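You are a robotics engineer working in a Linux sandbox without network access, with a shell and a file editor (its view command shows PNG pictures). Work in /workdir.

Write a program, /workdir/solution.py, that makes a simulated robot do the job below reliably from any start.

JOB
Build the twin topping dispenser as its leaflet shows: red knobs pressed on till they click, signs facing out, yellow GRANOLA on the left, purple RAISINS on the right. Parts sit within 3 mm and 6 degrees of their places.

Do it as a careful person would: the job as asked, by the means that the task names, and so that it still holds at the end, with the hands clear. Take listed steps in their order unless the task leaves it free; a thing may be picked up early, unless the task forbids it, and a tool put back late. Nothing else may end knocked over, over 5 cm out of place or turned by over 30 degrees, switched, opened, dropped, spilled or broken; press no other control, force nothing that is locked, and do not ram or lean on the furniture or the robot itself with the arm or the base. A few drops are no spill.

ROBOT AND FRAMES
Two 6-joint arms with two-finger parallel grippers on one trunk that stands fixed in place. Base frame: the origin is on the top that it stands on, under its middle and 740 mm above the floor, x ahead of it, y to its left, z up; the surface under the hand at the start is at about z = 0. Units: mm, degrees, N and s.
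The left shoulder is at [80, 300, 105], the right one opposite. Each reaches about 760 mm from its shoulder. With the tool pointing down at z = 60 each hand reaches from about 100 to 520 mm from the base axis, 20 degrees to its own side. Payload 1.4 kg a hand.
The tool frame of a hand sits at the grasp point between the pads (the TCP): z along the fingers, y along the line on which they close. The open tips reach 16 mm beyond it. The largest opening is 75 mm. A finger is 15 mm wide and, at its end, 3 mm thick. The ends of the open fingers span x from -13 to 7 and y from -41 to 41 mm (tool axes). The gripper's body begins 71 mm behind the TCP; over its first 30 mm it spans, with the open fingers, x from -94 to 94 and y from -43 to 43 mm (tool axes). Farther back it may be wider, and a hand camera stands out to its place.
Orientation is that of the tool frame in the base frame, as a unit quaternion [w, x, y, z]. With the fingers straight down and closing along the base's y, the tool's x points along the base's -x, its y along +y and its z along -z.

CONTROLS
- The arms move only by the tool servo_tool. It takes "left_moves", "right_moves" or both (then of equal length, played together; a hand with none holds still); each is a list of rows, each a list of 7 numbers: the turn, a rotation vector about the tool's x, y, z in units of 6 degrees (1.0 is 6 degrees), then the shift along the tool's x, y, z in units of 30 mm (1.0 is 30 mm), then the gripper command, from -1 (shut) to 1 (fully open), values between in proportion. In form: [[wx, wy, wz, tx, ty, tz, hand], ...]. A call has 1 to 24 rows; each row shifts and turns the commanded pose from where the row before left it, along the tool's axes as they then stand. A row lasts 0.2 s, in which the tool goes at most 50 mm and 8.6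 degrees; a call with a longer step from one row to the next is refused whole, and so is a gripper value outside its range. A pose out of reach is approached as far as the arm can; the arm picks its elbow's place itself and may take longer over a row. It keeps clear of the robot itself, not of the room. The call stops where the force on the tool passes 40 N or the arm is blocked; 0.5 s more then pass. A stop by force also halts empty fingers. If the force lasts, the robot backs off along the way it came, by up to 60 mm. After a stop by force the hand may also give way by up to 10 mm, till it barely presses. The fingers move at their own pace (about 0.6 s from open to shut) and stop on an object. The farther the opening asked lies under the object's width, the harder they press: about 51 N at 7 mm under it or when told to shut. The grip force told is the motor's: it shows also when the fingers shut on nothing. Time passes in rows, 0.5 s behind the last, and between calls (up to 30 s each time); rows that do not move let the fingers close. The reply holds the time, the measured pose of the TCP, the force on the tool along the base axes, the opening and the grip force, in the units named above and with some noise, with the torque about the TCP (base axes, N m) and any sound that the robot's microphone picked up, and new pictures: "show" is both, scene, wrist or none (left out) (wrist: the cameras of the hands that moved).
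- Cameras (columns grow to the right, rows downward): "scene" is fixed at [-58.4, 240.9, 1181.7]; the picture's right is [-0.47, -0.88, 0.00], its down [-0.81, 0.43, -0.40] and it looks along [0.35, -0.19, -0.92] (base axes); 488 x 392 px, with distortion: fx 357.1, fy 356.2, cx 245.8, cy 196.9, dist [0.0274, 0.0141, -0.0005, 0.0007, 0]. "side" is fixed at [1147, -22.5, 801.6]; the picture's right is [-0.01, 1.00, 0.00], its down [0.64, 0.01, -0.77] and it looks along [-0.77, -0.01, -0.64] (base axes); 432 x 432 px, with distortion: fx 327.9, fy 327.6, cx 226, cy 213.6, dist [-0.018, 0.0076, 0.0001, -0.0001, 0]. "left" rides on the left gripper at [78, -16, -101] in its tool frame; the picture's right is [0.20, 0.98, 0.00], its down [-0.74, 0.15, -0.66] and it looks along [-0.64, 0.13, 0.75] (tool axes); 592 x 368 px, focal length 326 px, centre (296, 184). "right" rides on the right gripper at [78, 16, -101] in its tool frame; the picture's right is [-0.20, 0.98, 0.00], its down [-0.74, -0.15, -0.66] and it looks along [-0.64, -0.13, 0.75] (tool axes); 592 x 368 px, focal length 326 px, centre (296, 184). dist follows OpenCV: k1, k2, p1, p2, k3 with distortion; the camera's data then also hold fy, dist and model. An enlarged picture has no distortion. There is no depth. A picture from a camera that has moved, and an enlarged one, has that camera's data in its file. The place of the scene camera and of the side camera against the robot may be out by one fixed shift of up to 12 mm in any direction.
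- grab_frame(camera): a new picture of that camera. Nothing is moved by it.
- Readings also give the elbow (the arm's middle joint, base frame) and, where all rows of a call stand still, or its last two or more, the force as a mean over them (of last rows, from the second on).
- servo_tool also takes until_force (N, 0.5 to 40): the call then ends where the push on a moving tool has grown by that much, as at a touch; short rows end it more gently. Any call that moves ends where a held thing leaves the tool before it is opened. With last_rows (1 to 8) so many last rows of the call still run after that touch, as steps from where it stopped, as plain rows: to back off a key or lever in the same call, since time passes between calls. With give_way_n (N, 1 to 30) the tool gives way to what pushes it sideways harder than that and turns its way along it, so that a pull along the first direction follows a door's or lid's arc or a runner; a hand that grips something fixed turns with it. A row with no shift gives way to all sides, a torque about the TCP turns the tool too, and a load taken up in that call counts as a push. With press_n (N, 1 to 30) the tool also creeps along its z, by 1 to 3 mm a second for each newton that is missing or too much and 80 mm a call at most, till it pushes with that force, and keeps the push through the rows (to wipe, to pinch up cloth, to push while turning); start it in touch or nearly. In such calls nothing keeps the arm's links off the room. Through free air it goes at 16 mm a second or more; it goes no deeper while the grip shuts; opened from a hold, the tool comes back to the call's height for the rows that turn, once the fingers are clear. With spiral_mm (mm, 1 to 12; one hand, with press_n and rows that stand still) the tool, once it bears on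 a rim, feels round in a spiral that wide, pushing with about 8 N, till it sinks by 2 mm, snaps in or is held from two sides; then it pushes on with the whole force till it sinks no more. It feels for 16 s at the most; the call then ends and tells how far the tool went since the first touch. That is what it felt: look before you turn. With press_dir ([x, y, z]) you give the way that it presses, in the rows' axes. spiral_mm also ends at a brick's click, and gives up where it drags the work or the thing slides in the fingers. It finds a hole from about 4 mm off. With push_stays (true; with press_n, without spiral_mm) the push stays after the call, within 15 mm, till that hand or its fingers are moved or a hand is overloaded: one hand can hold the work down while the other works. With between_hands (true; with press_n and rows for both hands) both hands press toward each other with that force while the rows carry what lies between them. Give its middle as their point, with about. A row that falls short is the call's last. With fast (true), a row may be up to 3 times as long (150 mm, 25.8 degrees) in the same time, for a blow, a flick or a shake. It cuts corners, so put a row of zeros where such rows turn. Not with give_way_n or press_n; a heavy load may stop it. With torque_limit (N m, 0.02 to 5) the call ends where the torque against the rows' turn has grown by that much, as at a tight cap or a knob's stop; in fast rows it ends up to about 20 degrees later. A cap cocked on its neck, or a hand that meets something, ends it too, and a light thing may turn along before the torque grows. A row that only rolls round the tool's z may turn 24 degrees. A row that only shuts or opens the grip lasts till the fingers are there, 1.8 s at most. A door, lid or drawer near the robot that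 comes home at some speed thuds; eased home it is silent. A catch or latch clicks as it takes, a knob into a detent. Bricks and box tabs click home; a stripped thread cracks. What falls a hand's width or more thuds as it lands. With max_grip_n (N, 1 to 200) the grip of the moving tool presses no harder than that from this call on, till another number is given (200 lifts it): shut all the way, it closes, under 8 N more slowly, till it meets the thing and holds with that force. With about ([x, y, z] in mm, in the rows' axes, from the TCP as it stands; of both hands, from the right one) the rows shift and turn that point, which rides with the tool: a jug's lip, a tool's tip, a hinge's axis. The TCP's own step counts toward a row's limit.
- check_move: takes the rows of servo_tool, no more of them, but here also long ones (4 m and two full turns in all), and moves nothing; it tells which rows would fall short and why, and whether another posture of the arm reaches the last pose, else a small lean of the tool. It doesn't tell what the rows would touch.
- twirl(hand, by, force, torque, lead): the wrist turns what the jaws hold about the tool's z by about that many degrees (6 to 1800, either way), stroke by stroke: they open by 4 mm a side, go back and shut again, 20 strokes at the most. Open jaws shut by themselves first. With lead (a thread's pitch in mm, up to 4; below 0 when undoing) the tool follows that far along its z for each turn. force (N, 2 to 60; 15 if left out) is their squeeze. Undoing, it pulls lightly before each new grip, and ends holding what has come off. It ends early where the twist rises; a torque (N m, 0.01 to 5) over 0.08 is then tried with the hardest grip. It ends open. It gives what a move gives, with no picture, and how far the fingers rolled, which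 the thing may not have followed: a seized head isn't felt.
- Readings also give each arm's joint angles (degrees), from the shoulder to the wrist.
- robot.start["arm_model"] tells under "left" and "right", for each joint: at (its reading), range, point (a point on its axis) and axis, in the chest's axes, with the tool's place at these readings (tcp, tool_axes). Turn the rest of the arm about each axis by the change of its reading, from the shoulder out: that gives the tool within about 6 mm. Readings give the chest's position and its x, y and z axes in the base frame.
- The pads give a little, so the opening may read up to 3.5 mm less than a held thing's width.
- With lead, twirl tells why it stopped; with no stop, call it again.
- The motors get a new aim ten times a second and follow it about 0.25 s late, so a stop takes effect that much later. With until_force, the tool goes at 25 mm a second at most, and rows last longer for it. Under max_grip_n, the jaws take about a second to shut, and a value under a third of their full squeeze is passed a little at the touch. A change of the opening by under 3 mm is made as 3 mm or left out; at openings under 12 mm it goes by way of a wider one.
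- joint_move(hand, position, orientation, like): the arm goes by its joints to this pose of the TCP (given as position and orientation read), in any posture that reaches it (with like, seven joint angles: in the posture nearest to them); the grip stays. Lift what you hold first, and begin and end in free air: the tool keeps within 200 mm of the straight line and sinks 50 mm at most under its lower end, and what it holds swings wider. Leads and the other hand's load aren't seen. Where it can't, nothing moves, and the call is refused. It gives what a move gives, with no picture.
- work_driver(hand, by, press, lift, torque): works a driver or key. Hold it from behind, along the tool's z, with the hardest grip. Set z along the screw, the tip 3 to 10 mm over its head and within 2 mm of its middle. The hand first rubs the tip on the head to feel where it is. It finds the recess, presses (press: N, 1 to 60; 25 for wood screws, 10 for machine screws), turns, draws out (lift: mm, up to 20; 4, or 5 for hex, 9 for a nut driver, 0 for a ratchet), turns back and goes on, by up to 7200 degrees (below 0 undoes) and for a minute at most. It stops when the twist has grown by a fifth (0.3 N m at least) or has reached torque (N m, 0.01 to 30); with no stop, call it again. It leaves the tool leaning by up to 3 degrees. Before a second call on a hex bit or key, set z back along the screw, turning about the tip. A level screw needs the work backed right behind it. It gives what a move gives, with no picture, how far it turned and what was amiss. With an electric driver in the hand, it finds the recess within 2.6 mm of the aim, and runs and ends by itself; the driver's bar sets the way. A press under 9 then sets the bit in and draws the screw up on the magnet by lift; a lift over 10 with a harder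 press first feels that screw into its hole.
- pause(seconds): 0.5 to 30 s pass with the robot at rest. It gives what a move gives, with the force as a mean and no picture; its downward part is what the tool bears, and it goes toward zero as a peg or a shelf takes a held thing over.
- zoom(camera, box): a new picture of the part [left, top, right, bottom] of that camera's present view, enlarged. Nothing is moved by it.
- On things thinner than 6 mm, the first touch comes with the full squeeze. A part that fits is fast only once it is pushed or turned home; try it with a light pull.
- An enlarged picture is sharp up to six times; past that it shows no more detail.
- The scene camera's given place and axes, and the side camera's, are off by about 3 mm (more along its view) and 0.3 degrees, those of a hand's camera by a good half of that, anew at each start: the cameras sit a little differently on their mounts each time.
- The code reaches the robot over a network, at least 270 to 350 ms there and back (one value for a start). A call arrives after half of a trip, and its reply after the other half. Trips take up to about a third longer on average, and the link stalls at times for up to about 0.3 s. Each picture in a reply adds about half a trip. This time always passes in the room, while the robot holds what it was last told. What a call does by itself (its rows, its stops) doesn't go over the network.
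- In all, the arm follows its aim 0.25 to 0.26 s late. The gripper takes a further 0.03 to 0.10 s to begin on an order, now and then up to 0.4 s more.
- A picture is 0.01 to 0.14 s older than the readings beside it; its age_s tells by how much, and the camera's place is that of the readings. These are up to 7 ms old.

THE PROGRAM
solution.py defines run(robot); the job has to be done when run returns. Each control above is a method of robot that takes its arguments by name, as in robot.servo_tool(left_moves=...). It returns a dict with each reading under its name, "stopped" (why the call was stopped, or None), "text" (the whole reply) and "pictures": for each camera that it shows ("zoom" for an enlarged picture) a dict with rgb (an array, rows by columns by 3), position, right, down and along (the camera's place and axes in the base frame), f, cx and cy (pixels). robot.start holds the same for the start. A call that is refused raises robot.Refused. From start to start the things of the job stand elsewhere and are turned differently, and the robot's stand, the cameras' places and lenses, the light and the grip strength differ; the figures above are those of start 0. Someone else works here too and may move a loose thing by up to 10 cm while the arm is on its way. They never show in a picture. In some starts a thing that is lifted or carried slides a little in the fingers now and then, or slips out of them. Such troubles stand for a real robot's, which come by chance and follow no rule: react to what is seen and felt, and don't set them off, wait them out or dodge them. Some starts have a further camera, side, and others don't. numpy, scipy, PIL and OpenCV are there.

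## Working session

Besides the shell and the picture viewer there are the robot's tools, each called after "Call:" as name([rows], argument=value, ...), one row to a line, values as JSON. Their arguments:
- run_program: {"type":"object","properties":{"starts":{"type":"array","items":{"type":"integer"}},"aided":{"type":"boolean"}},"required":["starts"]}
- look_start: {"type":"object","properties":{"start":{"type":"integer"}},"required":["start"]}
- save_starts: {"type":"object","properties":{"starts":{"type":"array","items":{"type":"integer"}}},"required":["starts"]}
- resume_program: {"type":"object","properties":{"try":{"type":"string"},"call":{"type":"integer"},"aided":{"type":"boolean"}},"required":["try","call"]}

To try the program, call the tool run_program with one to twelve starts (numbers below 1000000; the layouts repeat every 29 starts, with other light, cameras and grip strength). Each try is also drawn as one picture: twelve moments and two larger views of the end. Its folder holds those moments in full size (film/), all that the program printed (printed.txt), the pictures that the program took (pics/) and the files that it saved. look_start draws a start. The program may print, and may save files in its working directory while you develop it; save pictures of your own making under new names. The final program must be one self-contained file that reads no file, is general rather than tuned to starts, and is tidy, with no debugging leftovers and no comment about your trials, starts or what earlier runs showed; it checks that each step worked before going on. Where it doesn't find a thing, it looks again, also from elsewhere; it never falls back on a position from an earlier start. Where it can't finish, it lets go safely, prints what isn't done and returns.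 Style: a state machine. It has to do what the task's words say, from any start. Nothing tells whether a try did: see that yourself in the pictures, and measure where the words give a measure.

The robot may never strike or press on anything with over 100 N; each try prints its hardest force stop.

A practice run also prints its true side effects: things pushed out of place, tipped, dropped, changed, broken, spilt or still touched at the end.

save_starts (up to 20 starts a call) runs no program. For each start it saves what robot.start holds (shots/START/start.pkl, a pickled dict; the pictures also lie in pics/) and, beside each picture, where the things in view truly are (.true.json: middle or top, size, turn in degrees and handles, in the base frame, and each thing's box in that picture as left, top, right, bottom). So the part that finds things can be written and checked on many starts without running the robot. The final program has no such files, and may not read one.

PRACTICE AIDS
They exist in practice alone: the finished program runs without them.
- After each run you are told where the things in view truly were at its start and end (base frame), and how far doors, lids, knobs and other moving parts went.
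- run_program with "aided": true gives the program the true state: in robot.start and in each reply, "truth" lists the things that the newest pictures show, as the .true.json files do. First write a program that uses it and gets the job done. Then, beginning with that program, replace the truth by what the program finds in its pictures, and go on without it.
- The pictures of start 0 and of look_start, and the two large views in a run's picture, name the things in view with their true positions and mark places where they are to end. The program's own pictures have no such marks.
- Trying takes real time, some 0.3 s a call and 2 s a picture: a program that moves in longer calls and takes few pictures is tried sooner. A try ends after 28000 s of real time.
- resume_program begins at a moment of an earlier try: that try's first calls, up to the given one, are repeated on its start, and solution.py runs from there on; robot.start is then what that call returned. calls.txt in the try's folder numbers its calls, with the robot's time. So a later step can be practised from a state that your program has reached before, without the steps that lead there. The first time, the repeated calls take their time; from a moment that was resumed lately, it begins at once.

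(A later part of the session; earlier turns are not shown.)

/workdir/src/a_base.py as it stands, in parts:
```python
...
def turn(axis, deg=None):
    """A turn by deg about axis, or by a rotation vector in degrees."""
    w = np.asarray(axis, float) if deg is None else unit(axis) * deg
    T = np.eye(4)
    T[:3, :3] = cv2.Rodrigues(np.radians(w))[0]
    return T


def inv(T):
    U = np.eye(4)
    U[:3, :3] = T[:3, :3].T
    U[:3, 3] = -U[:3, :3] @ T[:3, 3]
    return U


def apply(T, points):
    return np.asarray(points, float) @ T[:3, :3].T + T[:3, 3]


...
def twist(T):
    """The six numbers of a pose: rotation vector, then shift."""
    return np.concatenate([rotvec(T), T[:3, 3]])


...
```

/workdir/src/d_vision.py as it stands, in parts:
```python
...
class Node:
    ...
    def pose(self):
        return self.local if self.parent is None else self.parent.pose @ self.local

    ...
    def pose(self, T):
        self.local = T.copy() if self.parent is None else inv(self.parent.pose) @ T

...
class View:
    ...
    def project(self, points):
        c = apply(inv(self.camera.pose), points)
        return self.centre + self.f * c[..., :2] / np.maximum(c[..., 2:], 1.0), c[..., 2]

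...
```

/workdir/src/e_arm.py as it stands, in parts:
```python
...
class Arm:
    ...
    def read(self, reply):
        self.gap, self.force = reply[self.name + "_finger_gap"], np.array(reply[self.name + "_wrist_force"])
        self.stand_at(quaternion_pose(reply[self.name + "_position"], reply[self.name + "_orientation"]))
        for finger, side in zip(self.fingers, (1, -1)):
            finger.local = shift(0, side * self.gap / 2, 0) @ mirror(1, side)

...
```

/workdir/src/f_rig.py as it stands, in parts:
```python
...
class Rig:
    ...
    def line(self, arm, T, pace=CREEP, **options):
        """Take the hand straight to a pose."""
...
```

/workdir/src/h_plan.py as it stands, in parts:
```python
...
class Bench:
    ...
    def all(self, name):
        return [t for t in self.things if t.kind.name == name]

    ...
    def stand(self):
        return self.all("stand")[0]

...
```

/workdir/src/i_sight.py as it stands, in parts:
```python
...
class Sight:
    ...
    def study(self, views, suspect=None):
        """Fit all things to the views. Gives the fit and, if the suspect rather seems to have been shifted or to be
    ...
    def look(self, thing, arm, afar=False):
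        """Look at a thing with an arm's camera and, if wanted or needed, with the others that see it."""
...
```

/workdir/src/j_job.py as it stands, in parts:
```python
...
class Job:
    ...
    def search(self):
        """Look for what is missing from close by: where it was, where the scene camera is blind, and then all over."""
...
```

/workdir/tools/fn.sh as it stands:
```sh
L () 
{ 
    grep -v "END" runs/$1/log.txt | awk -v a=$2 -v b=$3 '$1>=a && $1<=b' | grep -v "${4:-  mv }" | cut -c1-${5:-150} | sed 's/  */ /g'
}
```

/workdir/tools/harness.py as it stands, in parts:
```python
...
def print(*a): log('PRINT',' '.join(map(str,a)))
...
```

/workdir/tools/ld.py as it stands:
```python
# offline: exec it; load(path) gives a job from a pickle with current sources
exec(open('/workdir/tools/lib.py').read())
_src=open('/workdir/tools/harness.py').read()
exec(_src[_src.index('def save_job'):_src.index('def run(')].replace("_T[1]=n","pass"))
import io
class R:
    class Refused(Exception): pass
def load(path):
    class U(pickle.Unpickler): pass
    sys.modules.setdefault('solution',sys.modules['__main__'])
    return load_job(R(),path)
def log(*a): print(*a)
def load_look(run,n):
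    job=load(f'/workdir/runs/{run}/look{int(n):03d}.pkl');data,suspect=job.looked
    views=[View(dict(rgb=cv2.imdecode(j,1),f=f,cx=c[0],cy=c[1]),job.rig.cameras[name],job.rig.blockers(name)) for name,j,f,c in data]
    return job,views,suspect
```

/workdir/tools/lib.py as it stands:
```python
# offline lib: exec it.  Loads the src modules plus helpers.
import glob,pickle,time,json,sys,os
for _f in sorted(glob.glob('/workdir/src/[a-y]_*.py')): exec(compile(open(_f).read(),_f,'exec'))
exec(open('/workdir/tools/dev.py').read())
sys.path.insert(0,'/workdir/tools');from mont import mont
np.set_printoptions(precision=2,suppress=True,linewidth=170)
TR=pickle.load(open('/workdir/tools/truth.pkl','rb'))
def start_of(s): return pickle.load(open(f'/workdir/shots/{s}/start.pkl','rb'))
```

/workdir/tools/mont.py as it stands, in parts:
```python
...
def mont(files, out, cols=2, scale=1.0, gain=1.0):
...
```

View /workdir/v/a.png

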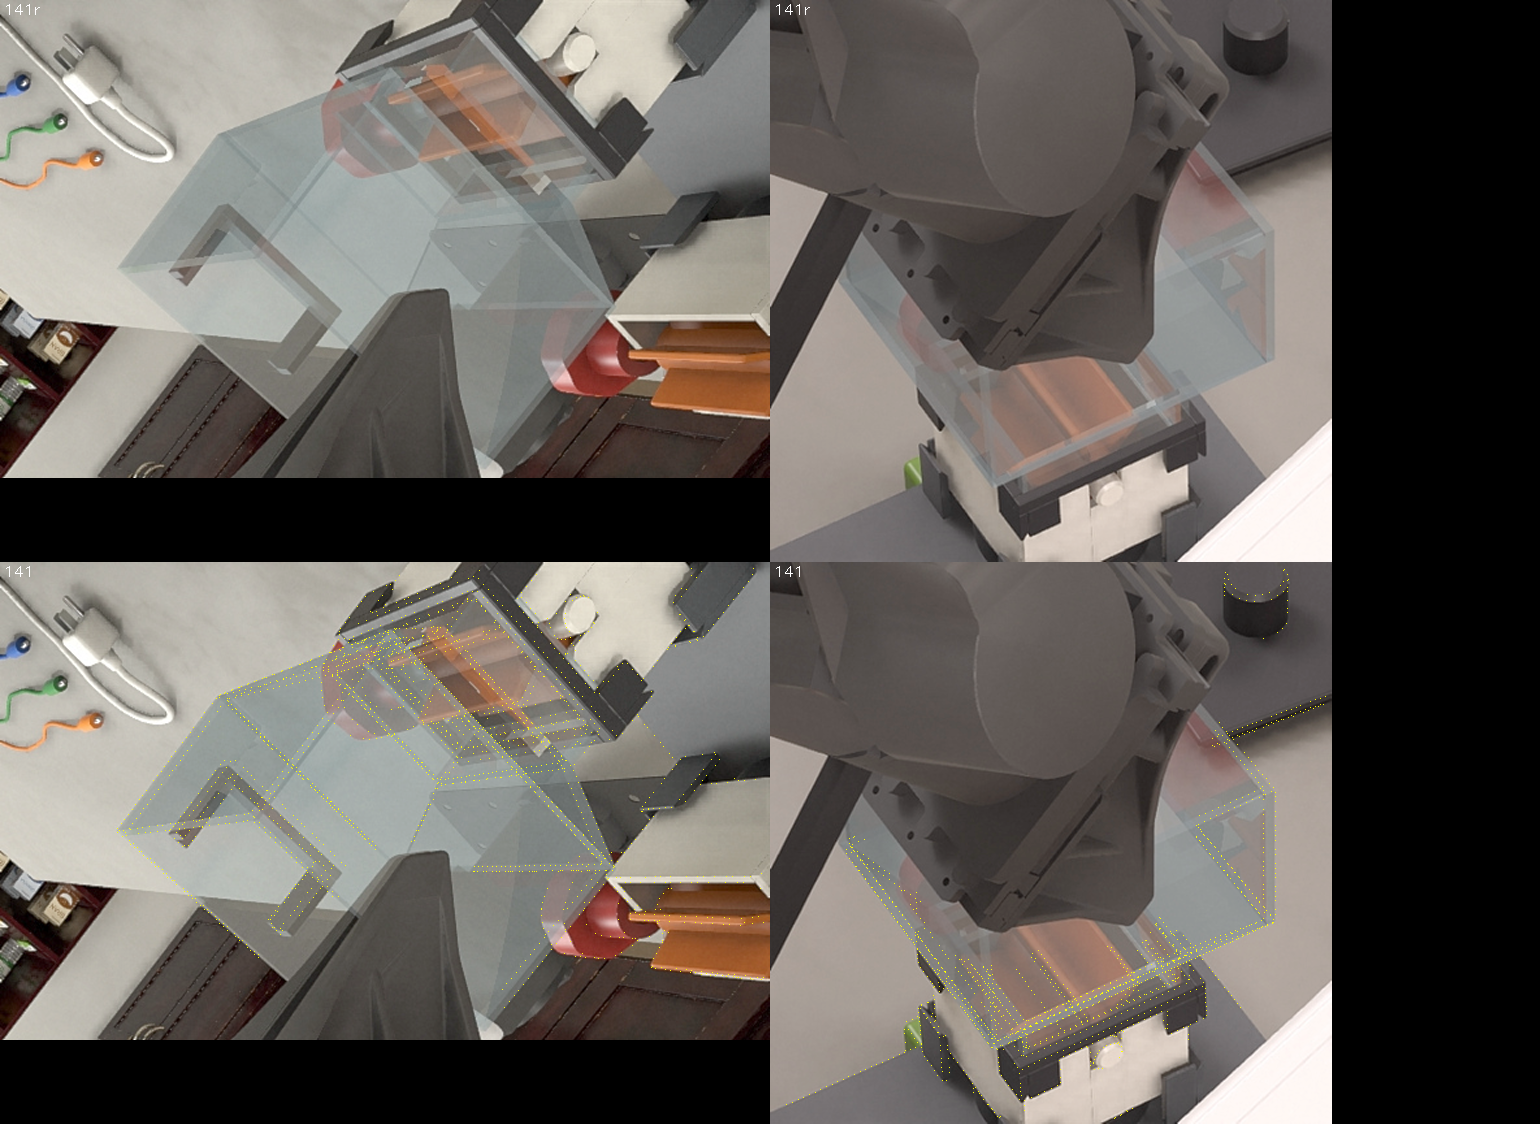

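```bash
cd /workdir; cat > /tmp/s.py <<'EOF'
exec(open('/workdir/tools/ld.py').read())
import re
L=open('runs/028_start3/log.txt').read().split('\n')
ns=[int(re.search(r'look(\d+)',L[i-1])[1]) for i,l in enumerate(L) if '== withdraw hopper' in l and 'look' in L[i-1]][::4]
for n in ns:
    job,views,sus=load_look('028_start3',n);fit,ch=job.sight.study(views,sus)
    h=[t for t in job.bench.all('housing') if t.station==job.station][0]
    print(n,twist(inv(job.bench.stand.pose)@sus.pose),twist(inv(job.bench.stand.pose)@h.pose)[3:])
job,views,sus=load_look('028_start3',141);job.sight.study(views,sus)
ims=[]
for v,R in ((views[2],turn(Z,180)),(views[1],turn(Z,180))):
    G=np.moveaxis(np.mgrid[35:-8:-.1,-38:38:.1],0,-1);G=np.dstack([G[...,1],np.full(G.shape[:2],-32.5),G[...,0]])
    m=v.project(apply(sus.pose@R,G))[0].astype(np.float32);im=cv2.remap(v.rgb,m,None,cv2.INTER_CUBIC)[...,::-1].copy()
    im=(255*(im/255.)**.7).astype(np.uint8)
    for z in range(0,31,2): cv2.line(im,(0,350-10*z),(25 if z%10 else 50,350-10*z),(0,255,255),1)
    ims.append(im)
mont(ims,'/workdir/v/a.png',2)
EOF
python /tmp/s.py; . tools/fn.sh; L 028_start0 1050 1100 xxx
```

```text
141 [  0.26   0.17   0.28 -67.26   0.36 127.76] [-66.72  -0.33  94.9 ]
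153 [  0.03   0.37  -0.07 -67.5   -1.4  127.32] [-66.68  -0.67  94.78]
165 [  0.31   0.54  -0.39 -67.1   -0.27 127.2 ] [-66.72  -0.61  94.66]
176 [  0.33   0.46  -0.5  -66.84  -1.4  127.08] [-66.82  -0.32  94.61]
188 [ -0.24   0.29  -0.15 -67.17  -0.53 126.88] [-66.96  -0.28  94.44]
202 [ -0.05   0.59  -0.46 -68.08  -1.83 126.14] [-66.76  -0.7   94.52]
215 [  0.21   0.14  -0.4  -67.7   -0.83 126.13] [-66.95  -0.47  94.6 ]
223 [ -0.11   0.45  -0.5  -66.91  -0.56 126.15] [-66.48  -0.42  94.21]
243 [ -0.14   0.48  -0.72 -66.66   0.15 127.34] [-66.23  -0.04  94.71]
254 [ -0.19   0.39  -1.1  -66.46  -0.02 127.18] [-66.17  -0.02  94.69]
268 [ -0.01   0.26  -1.31 -66.65   0.11 127.19] [-66.3    0.01  94.65]
1051.4 c704 mv r n2 lag [-0.2 -0.2 0.1 -0.0 -0.8 -1.0] F [ 0.6 0.9 -4.0] gap 40.6
1052.4 c705 mv r n1 lag [ 0.3 0.1 0.0 -0.6 0.6 0.5] F [-0.8 0.3 1.7] gap 40.6
1053.5 c706 mv r n1 lag [ 0.1 -0.1 -0.0 -0.0 0.2 -0.1] F [ 1.5 -3.3 -0.4] gap 40.6
1053.5 c709 look121 ri+si+le 0.3s d [-0.0 -0.1 -0.3 0.0 -0.0 -0.0] *172/0.59 sta 461/0.58
1053.5 c709 miss [ 0.0 -18.0 0.0] 0.48 [-0.1 0.0 0.1 0.0 -0.7 -0.6]
1053.5 c709 == insert knob right st 1 cost 2.3 w 41 [ 0.0 -32.0 0.0] [ 0.0 -4.0 0.0] cpu 82
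1057.0 c710 mv r n4 lag [ 0.1 -0.0 0.0 -0.1 0.5 -0.3] F [-1.2 1.5 -0.4] gap 40.6
1058.6 c711 mv r n3 lag [-0.1 0.0 0.1 0.4 0.1 -0.3] F [-2.6 2.7 -1.7] gap 40.6
1058.6 c711 == brace knob right st 1 cost 2.3 w 41 [ 0.0 -32.0 0.0] [ 0.0 -4.0 0.0] cpu 82
1064.4 c713 mv l n22 lag [ 0.1 0.3 0.0 0.4 -0.6 -0.8] F [0.4 0.3 1.2] gap 0.0
1064.4 c714 look122 le 0.2s d [-0.0 -0.0 -0.0 0.0 0.0 -0.0] *209/0.51 whe 46/0.23
1067.1 c715 mv l n6 lag [ 0.2 0.3 -0.0 0.3 -0.2 -2.7] F [-0.9 1.0 4.3] gap 0.0
1069.2 c717 mv l n4 lag [ 3.4 0.7 -0.2 -0.6 8.1 -17.8] F [ 1.1 0.1 11.1] gap 0.0
1071.5 c719 mv l n5 lag [ 8.2 1.4 -0.6 -1.3 21.1 -37.6] F [ 0.1 1.7 19.3] gap 0.0
1073.6 c721 mv l n4 lag [ 11.4 1.3 -1.0 -0.6 30.9 -48.9] F [ 0.2 -0.1 25.3] gap 0.0
1073.6 c721 == press knob right st 1 cost 2.3 w 41 [ 0.0 -32.0 0.0] [ 0.0 -4.0 0.0] cpu 82
1075.6 c723 mv r n4 lag [-1.4 -0.5 -1.5 3.9 -7.7 -5.3] F [-1.9 -0.4 4.6] gap 40.6
1077.5 c725 mv r n4 lag [ -4.0 -1.1 -3.9 10.4 -17.7 -14.0] F [-5.7 3.9 3.8] gap 40.6
1079.2 c727 mv r n3 lag [ -5.6 -1.5 -4.8 13.7 -24.0 -18.3] F [-7.6 2.7 6.2] gap 40.6
1081.0 c729 mv r n3 lag [ -7.0 -1.7 -6.1 16.8 -31.1 -22.9] F [-6.2 5.9 6.7] gap 40.6
1082.8 c731 mv r n3 lag [ -8.0 -2.1 -7.3 18.8 -36.9 -25.3] F [-8.7 4.0 8.0] gap 40.6
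1084.5 c733 mv r n3 lag [ -9.2 -2.3 -8.7 21.8 -42.7 -28.1] F [-14.9 3.1 9.3] gap 40.6
1086.0 c735 mv r n2 lag [ -9.5 -2.6 -9.9 24.3 -46.5 -28.8] F [-16.1 4.2 8.5] gap 40.6
1087.8 c737 mv r n3 lag [-10.9 -3.1 -11.1 26.7 -53.3 -32.3] F [-16.4 4.9 11.5] gap 40.6
1089.6 c739 mv r n3 lag [-12.6 -3.4 -12.3 28.9 -60.3 -37.4] F [-19.6 4.2 11.5] gap 40.6
1091.4 c741 mv r n3 lag [-13.8 -3.9 -13.5 30.7 -67.6 -39.1] F [-23.4 -0.3 15.0] gap 40.6
1093.1 c743 mv r n3 lag [-14.3 -4.0 -14.4 32.7 -71.5 -39.6] F [-24.4 1.6 15.6] gap 40.6
1095.8 c744 mv r n9 lag [-0.2 0.2 -0.4 1.4 -2.9 -1.3] F [ 1.2 -0.7 -0.3] gap 40.6
1097.8 c745 mv l n6 lag [ 0.5 0.3 0.1 0.7 0.7 -2.8] F [-1.2 1.1 -0.6] gap 0.0
1099.7 c746 mv l n5 lag [ 0.3 0.4 0.0 -1.6 1.3 0.3] F [-0.3 0.0 -2.8] gap 0.0
1099.7 c746 PRINT press: the knob hasn't snapped
1099.7 c749 look123 ri+le+sc 0.3s d [ 0.2 0.2 -0.2 -0.0 0.1 -0.1] *119/0.64 whe 225/0.23 sta 641/0.48
1099.7 c749 == withdraw knob right st 1 cost 2.3 w 41 [ 0.0 -32.0 0.0] [ 0.0 -4.0 0.0] cpu 83
```

View /workdir/v/a.png

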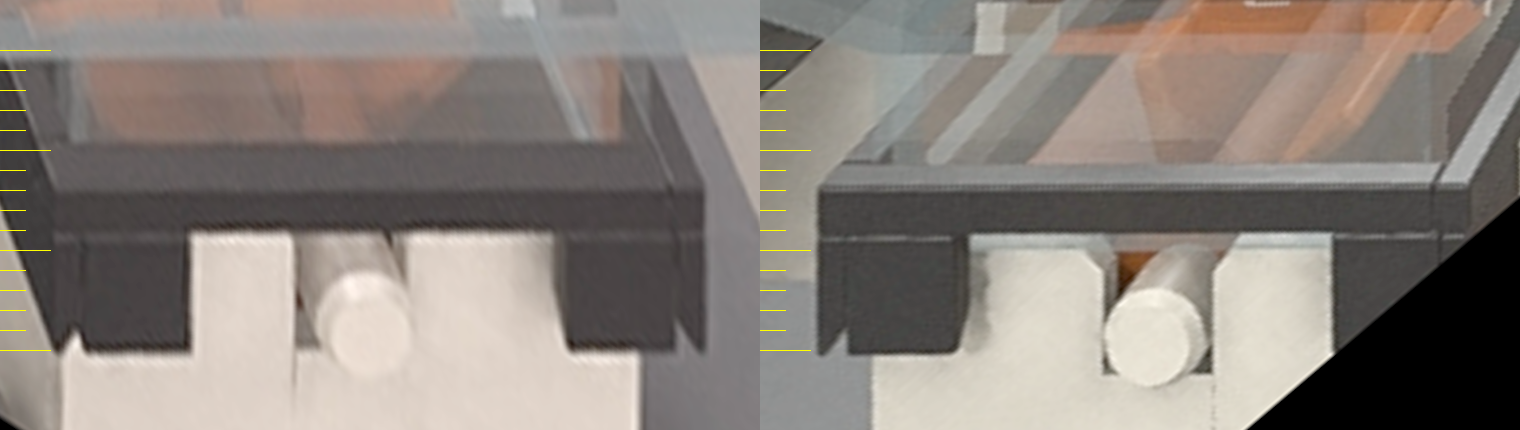

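```bash
cd /workdir; wc -l src/*.py; ls tools
```

```text
   120 src/a_base.py
   168 src/b_shape.py
   134 src/c_models.py
   336 src/d_vision.py
   219 src/e_arm.py
   216 src/f_rig.py
   133 src/g_kinds.py
   435 src/h_plan.py
   252 src/i_sight.py
   592 src/j_job.py
  2605 total
all29.sh
armdata.pkl
build.sh
c1.py
conf.txt
dev.py
dims.json
fn.sh
harness.py
ld.py
lib.py
lk.py
mk.sh
mont.py
sm.sh
sub.py
t1.py
t2.py
t3.py
t4.py
t5.py
t6.py
t7.py
t8.py
t9.py
tl.sh
truth.pkl
x1.py
x2.py
x3.py
x4.py
```

```bash
cd /workdir; cat src/a_base.py src/b_shape.py src/c_models.py
```

```text
"""Builds the twin topping dispenser with a two-armed robot. Units: mm, degrees, N."""
import itertools
import re

import cv2
import numpy as np
from scipy import ndimage
from scipy.spatial import ConvexHull

cv2.setNumThreads(1)

# ---------------------------------------------------------------- poses

X, Y, Z = np.eye(3)
SIDE = {"left": 1, "right": -1}
OTHER = {"left": "right", "right": "left"}


def unit(v):
    v = np.asarray(v, float)
    return v / np.maximum(np.linalg.norm(v, axis=-1, keepdims=True), 1e-12)


def norm(v):
    return float(np.linalg.norm(v))


def cross(a, b):
    return a[..., [1, 2, 0]] * b[..., [2, 0, 1]] - a[..., [2, 0, 1]] * b[..., [1, 2, 0]]


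def wrap(deg, period=360.0):
    return (deg + period / 2) % period - period / 2


def shift(x, y=None, z=None):
    T = np.eye(4)
    T[:3, 3] = x if y is None else (x, y, z)
    return T


def turn(axis, deg=None):
    """A turn by deg about axis, or by a rotation vector in degrees."""
    w = np.asarray(axis, float) if deg is None else unit(axis) * deg
    T = np.eye(4)
    T[:3, :3] = cv2.Rodrigues(np.radians(w))[0]
    return T


def inv(T):
    U = np.eye(4)
    U[:3, :3] = T[:3, :3].T
    U[:3, 3] = -U[:3, :3] @ T[:3, 3]
    return U


def apply(T, points):
    return np.asarray(points, float) @ T[:3, :3].T + T[:3, 3]


def rotvec(T):
    return np.degrees(cv2.Rodrigues(np.ascontiguousarray(T[:3, :3]))[0].ravel())


def twist(T):
    """The six numbers of a pose: rotation vector, then shift."""
    return np.concatenate([rotvec(T), T[:3, 3]])


def untwist(d):
    T = turn(d[:3])
    T[:3, 3] = d[3:]
    return T


def mirror(x=1, y=1):
    return np.diag([x, y, 1.0, 1.0])


def turns(axis, count):
    return np.array([turn(axis, 360 * k / count) for k in range(count)])


def moved(T, step):
    """Poses shifted by a step along the base axes."""
    T = np.array(T)
    T[..., :3, 3] += step
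    return T


def flat(x, y, yaw, z=0.0):
    return shift(x, y, z) @ turn(Z, yaw)


def yaw_of(T):
    return float(np.degrees(np.arctan2(T[1, 0], T[0, 0])))


def apart(A, B):
    """Distance and angle between two poses."""
    return norm(A[:3, 3] - B[:3, 3]), norm(rotvec(inv(A) @ B))


def blend(A, B, s):
    T = A @ turn(rotvec(inv(A) @ B) * s)
    T[:3, 3] = A[:3, 3] + s * (B[:3, 3] - A[:3, 3])
    return T


def axes_pose(point, x, y, z):
    U, _, Vt = np.linalg.svd(np.column_stack([x, y, z]))
    T = shift(point)
    T[:3, :3] = U @ Vt
    return T


def quaternion_pose(point, q):
    w, v = q[0], np.array(q[1:])
    return shift(point) @ turn(v, 2 * np.degrees(np.arctan2(norm(v), w)))


# ---------------------------------------------------------------- shapes

EDGE_STEP = 2.0
FIELD_BORDER = 36.0


def box_corners(x, y, z):
    return np.array(list(itertools.product(x, y, z)), float)


def prism(outline, axis, span):
    """Corners of an outline in the two other axes, drawn out along one axis."""
    return np.array([np.insert(np.array(p, float), axis, s) for p in outline for s in span])


def swept(profile, sides, stretch=(0, 0)):
    """For each point (r, z) of a profile, its places around the z axis."""
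    spokes = (turn(Z, 180 / sides) @ turns(Z, sides))[:, :2, 0]
    return np.array([np.c_[r * spokes + np.sign(spokes) * stretch, np.full(sides, z)] for r, z in profile])


def spread_out(points, count):
    """So many of the points, each as far as can be from those before."""
    chosen = [int(np.argmax(np.linalg.norm(points - points.mean(0), axis=1)))]
    distance = np.full(len(points), np.inf)
    while len(chosen) < count:
        distance = np.minimum(distance, np.linalg.norm(points - points[chosen[-1]], axis=1))
        chosen.append(int(np.argmax(distance)))
    return points[chosen]


class Shape:
    """A rigid thing made of convex pieces. It knows its edges, what it hides and how far away it is."""

    def __init__(self, tint=None):
        self.tint = tint
        self.corners, self.lines, self.pieces, self.inner = [], [], [], []

    def piece(self, corners, at=None, clear=False, edges=True, tinted=True):
        corners = corners if at is None else apply(at, corners)
        hull = ConvexHull(corners)
        planes = hull.equations
        self.pieces.append((np.unique(planes.round(5), axis=0), not clear, corners))
        if tinted:
            mix = np.random.default_rng(len(self.pieces)).dirichlet([0.3] * len(corners), int(hull.area / 40) + 1)
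            self.inner.extend(mix @ corners)
        first = len(self.corners)
        self.corners.extend(corners)
        for face, others in enumerate(hull.neighbors if edges else []):
            for k, other in enumerate(others):
                n1, n2 = planes[face, :3], planes[other, :3]
                if face < other and n1 @ n2 < 0.9999:
                    i, j = np.delete(hull.simplices[face], k) + first
                    self.lines.append((i, j, n1, n2, n1 @ n2 > 0.94, clear, True))

    def box(self, x, y, z, **how):
        self.piece(box_corners(x, y, z), **how)

    def lathe(self, profile, at=None, sides=24, stretch=(0, 0)):
        """Edges of a body of revolution, its quarters drawn apart by stretch. The profile (r, z) runs with the
        material on its left; where it bends by little, only the outline shows."""
        at = np.eye(4) if at is None else at
        first = len(self.corners)
        self.corners.extend(apply(at, swept(profile, sides, stretch).reshape(-1, 3)))
        run = unit(np.diff(profile, axis=0))

        def normal(band, k):
            a = (k + 1) * 2 * np.pi / sides
            return at[:3, :3] @ (run[band, 1] * np.cos(a), run[band, 1] * np.sin(a), -run[band, 0])

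        for band, k in itertools.product(range(len(run)), range(sides)):
            i = first + band * sides + k
            if band:
                j, rounded = first + band * sides + (k + 1) % sides, run[band - 1] @ run[band] > 0.85
                self.lines.append((i, j, normal(band - 1, k), normal(band, k), rounded, False, False))
            if run[band, 1] > 0.2:
                self.lines.append((i, i + sides, normal(band, k - 1), normal(band, k), True, False, False))

    def rod(self, radius, span, at=None, tinted=True):
        """The body of a round piece whose edges come from lathe."""
        self.piece(swept([(radius - 0.1, z) for z in span], 16).reshape(-1, 3), at, edges=False, tinted=tinted)

    def ring(self, profile, sides=12, stretch=(0, 0)):
        """The body of a hollow round piece with a convex profile (r, z)."""
        points = swept(profile, sides, stretch)
        for k in range(sides):
            self.piece(points[:, [k - 1, k]].reshape(-1, 3), edges=False)

    def finish(self):
        V = np.array(self.corners)
        self.lower, self.upper = V.min(0), V.max(0)
        self.middle, self.radius = (self.lower + self.upper) / 2, norm(self.upper - self.lower) / 2
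        self.hull = V[ConvexHull(V).vertices]
        opaque = [p for p in self.pieces if p[1]]
        self.hiders = [p[0].astype(np.float32) for p in opaque]
        self.hider_middles = np.array([(p[2].max(0) + p[2].min(0)) / 2 for p in opaque])
        self.hider_radii = np.array([norm(np.ptp(p[2], axis=0)) / 2 for p in opaque])
        self.sample_edges(V)
        self.skin = spread_out(np.vstack([self.points, self.inner]), int(15 + 0.7 * self.radius))
        self.inner = np.random.default_rng(0).permutation(np.array(self.inner))[:40]
        self.sample_distances()
        return self

    def sample_edges(self, V):
        """Put points along the edges, leaving out those that are seams or lie inside."""
        i, j, n1, n2, smooth, clear, hulled = (np.array(c) for c in zip(*self.lines))
        length = np.linalg.norm(V[i] - V[j], axis=1)
        count = np.where(length < 1.2, 0, np.maximum(1, length // EDGE_STEP)).astype(int)
        line = np.repeat(np.arange(len(i)), count)
        along = (np.concatenate([np.arange(c) for c in count]) + 0.5) / count[line]
        points = V[i[line]] + along[:, None] * (V[j] - V[i])[line]
        run, out = unit(V[j] - V[i])[line], unit(n1 + n2)[line]
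        angles = np.radians(np.arange(3, 360, 10))[:, None, None]
        ring = points + 0.12 * (np.cos(angles) * out + np.sin(angles) * cross(run, out))
        filled = np.zeros(ring.shape[:2], bool)
        for planes, _, corners in self.pieces:
            near = np.all((points > corners.min(0) - 0.2) & (points < corners.max(0) + 0.2), axis=1)
            filled[:, near] |= (ring[:, near] @ planes[:, :3].T + planes[:, 3]).max(-1) < 1e-4
        share = filled.mean(0)
        keep = ~hulled[line] | (np.abs(share - 0.5) > 0.04) & (share < 0.9) | smooth[line] & (share < 0.55)
        hollow = hulled[line] & (share > 0.55)
        free = -(filled * 1.0 - 0.5)[:, :, None] * (ring - points)
        out = np.where(hollow[:, None], unit(free.sum(0)), out)
        self.points, self.run, self.out, self.hollow = points[keep], run[keep], out[keep], hollow[keep]
        self.line, self.along = line[keep], along[keep]
        self.n1, self.n2, self.smooth, self.clear = (a[self.line] for a in (n1, n2, smooth, clear))
        self.rank = (np.arange(len(self.line)) * 0.618034) % 1

    def sample_distances(self):
        """A grid of distances: from the pieces' faces close by, from the nearest filled cell farther off."""
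        self.cell = float(np.clip(self.radius / 45, 2.0, 7.0))
        self.origin = self.lower - FIELD_BORDER
        size = ((self.upper + FIELD_BORDER - self.origin) / self.cell).astype(int) + 2
        near = np.full(size, 99, np.float32)
        for planes, _, corners in self.pieces:
            low, high = (((c - self.origin) / self.cell).astype(int) for c in (corners.min(0), corners.max(0)))
            part = tuple(slice(a - 3, b + 5) for a, b in zip(low, high))
            grid = np.moveaxis(np.mgrid[part], 0, -1) * self.cell + self.origin
            near[part] = np.minimum(near[part], (grid @ planes[:, :3].T + planes[:, 3]).max(-1))
        far = ndimage.distance_transform_edt(near > 0.5 * self.cell).astype(np.float32) * self.cell
        self.field = np.where(near < 2 * self.cell, np.where(far > near + self.cell, far - 0.5 * self.cell, near), far)

    def distance(self, points):
        """How far points in the shape's own frame are from it."""
        near = np.clip(points, self.origin, self.upper + FIELD_BORDER)
        cells = np.moveaxis((near - self.origin) / self.cell, -1, 0)
        return ndimage.map_coordinates(self.field, cells, order=1) + np.linalg.norm(points - near, axis=-1)

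    def hides(self, eye, points):
        """Which of the points lie behind this shape as seen from the eye, all in its own frame."""
        hidden = np.zeros(len(points), bool)
        rays = (points - eye).astype(np.float32)
        reach = np.linalg.norm(rays, axis=1)
        offset = self.hider_middles - eye
        ahead = offset @ (rays / reach[:, None]).T
        radii = self.hider_radii[:, None]
        close = ((offset ** 2).sum(1)[:, None] - ahead ** 2 < radii ** 2) & (ahead - radii < reach)
        for k in np.flatnonzero(close.any(1)):
            which = np.flatnonzero(close[k] & ~hidden)
            planes = self.hiders[k]
            rate = planes[:, :3] @ rays[which].T
            rate[np.abs(rate) < 1e-6] = 1e-6
            meet = -(planes[:, :3] @ eye + planes[:, 3]).astype(np.float32)[:, None] / rate
            enter = np.where(rate < 0, meet, 0).max(0, initial=0)
            hidden[which] = enter < np.where(rate > 0, meet, 1).min(0, initial=1)
        return hidden


# ---------------------------------------------------------------- the things of the job
# In its own frame each stands as in the finished dispenser, with the front toward -y.

STATIONS = (-66.0, 66.0)
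ALONG_Y = turn(X, 90)
BOTH_SIDES = (mirror(1), mirror(-1))


def corner_plates(shape, foot, tip, bevel, **how):
    """Eight bevelled plates that take the corners of a housing between them."""
    outline = [(30, foot), (32.5, foot), (32.5, tip), (32.2, tip), (30, bevel)]
    at = how.pop("at", np.eye(4))
    for quarter, side in itertools.product(turns(Z, 4), BOTH_SIDES):
        shape.piece(prism(outline, 1, (18.8, 32.5)), at @ quarter @ side, **how)


def stand_shape():
    s = Shape("dark")
    s.box((-130, 130), (-78, 78), (0, 9))
    s.box((-130, 130), (52, 60), (9, 77))
    s.box((-130, 130), (-36, 60), (77, 85))
    for x in STATIONS:
        at = shift(x, 0, 0)
        s.lathe([(24, 85), (23.15, 85), (23.15, 77)], at)
        s.box((-36, 36), (36, 50), (9, 17.3), at=at)
        for side in BOTH_SIDES:
            s.piece(prism([(41.7, 50), (46.7, 50), (46.7, -62), (45.7, -62), (41.7, -50.5)], 2, (9, 15)), at @ side)
        corner_plates(s, 85, 108, 104.8, at=at)
    return s.finish()


def pan_shape():
    s, stretch = Shape("green"), (33.1, 47.6)
    s.box((-37.5, 37.5), (-52, 52), (0.1, 2.3), edges=False)
    s.ring([(4.9, 1), (6.4, 1), (6.9, 2.1), (6.9, 14.8), (6.3, 15.7), (5.4, 15.7), (4.9, 14.8)], 8, stretch)
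    s.lathe([(0, 0), (5, 0), (6, 0.27), (6.73, 1), (7, 2), (7, 14.8), (6.84, 15.4), (6.4, 15.84), (5.8, 16), (5.2, 15.84),
             (4.76, 15.4), (4.6, 14.8), (4.6, 2.7), (0, 2.4)], None, 16, stretch)
    s.box((-13.6, 13.6), (-70.3, -54.4), (6, 21.5))
    return s.finish()


def chute_shape():
    s = Shape("dark")
    s.lathe([(18.5, 0), (21.7, 0), (21.7, 27.6), (28.5, 27.6), (28.5, 38), (25.2, 38), (18.5, 27.5), (18.5, 0)])
    s.ring([(19.3, 0), (21.6, 0), (21.6, 27.6), (19.3, 27.6)])
    s.ring([(19.3, 27.6), (28.4, 27.6), (28.4, 38), (26.2, 38)])
    return s.finish()


def housing_shape():
    s = Shape("white")
    for half in turns(Z, 2):
        s.box((26, 29), (-29, 29), (0, 40), at=half)
        s.box((-5.5, 5.5), (26, 29), (0, 27.2), at=half)
        for side in BOTH_SIDES:
            s.piece(prism([(26, 0), (26, 40), (7.3, 40), (5.5, 36.8), (5.5, 0)], 1, (26, 29)), half @ side)
    return s.finish()


def wheel_shape():
    s = Shape("orange")
    s.lathe([(0, -31.5), (3.8, -31.5), (5, -30), (5, -24.6), (8.9, -24.6), (8.9, 24.6), (5, 24.6), (5, 51),
             (3.8, 52.5), (0, 52.5)], ALONG_Y)
    s.rod(8.9, (-24.6, 24.6), ALONG_Y)
    s.rod(5, (-30, 51), ALONG_Y, tinted=False)
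    for sixth in turns(Y, 6):
        s.box((8.5, 22.9), (-22, 22), (-1, 1), at=sixth)
    return s.finish()


def knob_shape():
    s = Shape("red")
    s.lathe([(0, 0), (11.7, 0), (11.7, 16), (20.4, 16), (20.4, 27.3), (19, 29), (0, 29)])
    s.rod(11.7, (0, 16))
    s.rod(20.2, (16, 27.3))
    s.rod(18.8, (27.3, 29))
    return s.finish()


def hopper_shape():
    s = Shape("clear")
    funnel = np.array([(a - d, b * (a - d), z) for a, z in ((29, 27.7), (48, 49.5)) for d in (0, 2.5) for b in (-1, 1)])
    for quarter in turns(Z, 4):
        s.box((45.5, 48), (-48, 45.5), (49.5, 106), at=quarter, clear=True)
        s.piece(funnel, quarter, clear=True)
        s.box((26.5, 29), (-29, 26.5), (15, 27.7), at=quarter, clear=True, tinted=False)
        s.box((26, 32.5), (-32.5, 26), (12, 15), at=quarter, tinted=False)
    corner_plates(s, 12, 0, 3, tinted=False)
    s.box((-30, 30), (-55.8, -48), (61, 64), tinted=False)
    for side in BOTH_SIDES:
        s.box((26.7, 30), (-54, -48), (64, 92.3), at=side, tinted=False)
        s.box((21.6, 30), (-55.8, -54), (64, 92.3), at=side, tinted=False)
    return s.finish()


def sign_shape(tint):
    s = Shape(tint)
    s.box((-25, 25), (-2, 2), (0, 36))
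    return s.finish()


def cover_shape():
    s = Shape("dark")
    s.box((-48, 48), (-48, 48), (7, 10.2))
    s.box((-42.7, 42.7), (-42.7, 42.7), (0, 7))
    s.lathe([(12.7, 10.2), (11.7, 10.2), (11.7, 29), (10.4, 31), (0, 31)])
    s.rod(11.7, (10.2, 29))
    return s.finish()


def rack_shape():
    s = Shape("dark")
    s.box((-34.5, 34.5), (-42, 42), (0, 3.6))
    for y, side in itertools.product((-26, 26), (1, -1)):
        rail = [(2.5, 3.6), (6.7, 3.6), (6.7, 13.2), (3.8, 13.2), (2.5, 11.3)]
        s.piece(prism(rail, 0, (-28.8, 28.8)), shift(0, y, 0) @ mirror(1, side))
    return s.finish()


def leaflet_shape():
    s = Shape("white")
    s.box((-210, 210), (0, 2), (0, 297), at=turn(X, -30))
    s.piece(prism([(8, 0), (210, 0), (130, 205)], 0, (-140, 140)), edges=False, tinted=False)
    return s.finish()


def finger_shape():
    """A finger, somewhat enlarged, as it hides things from the hand's camera."""
    s = Shape()
    tip = [(x, y, 17.5) for x in (-12, 9) for y in (-1.5, 6)]
    s.piece(np.array(tip + [(x, y, -60) for x in (-88, 12) for y in (-2, 32)], float))
    s.box((-100, 12), (-40, 32), (-72, -57))
    return s.finish()
```

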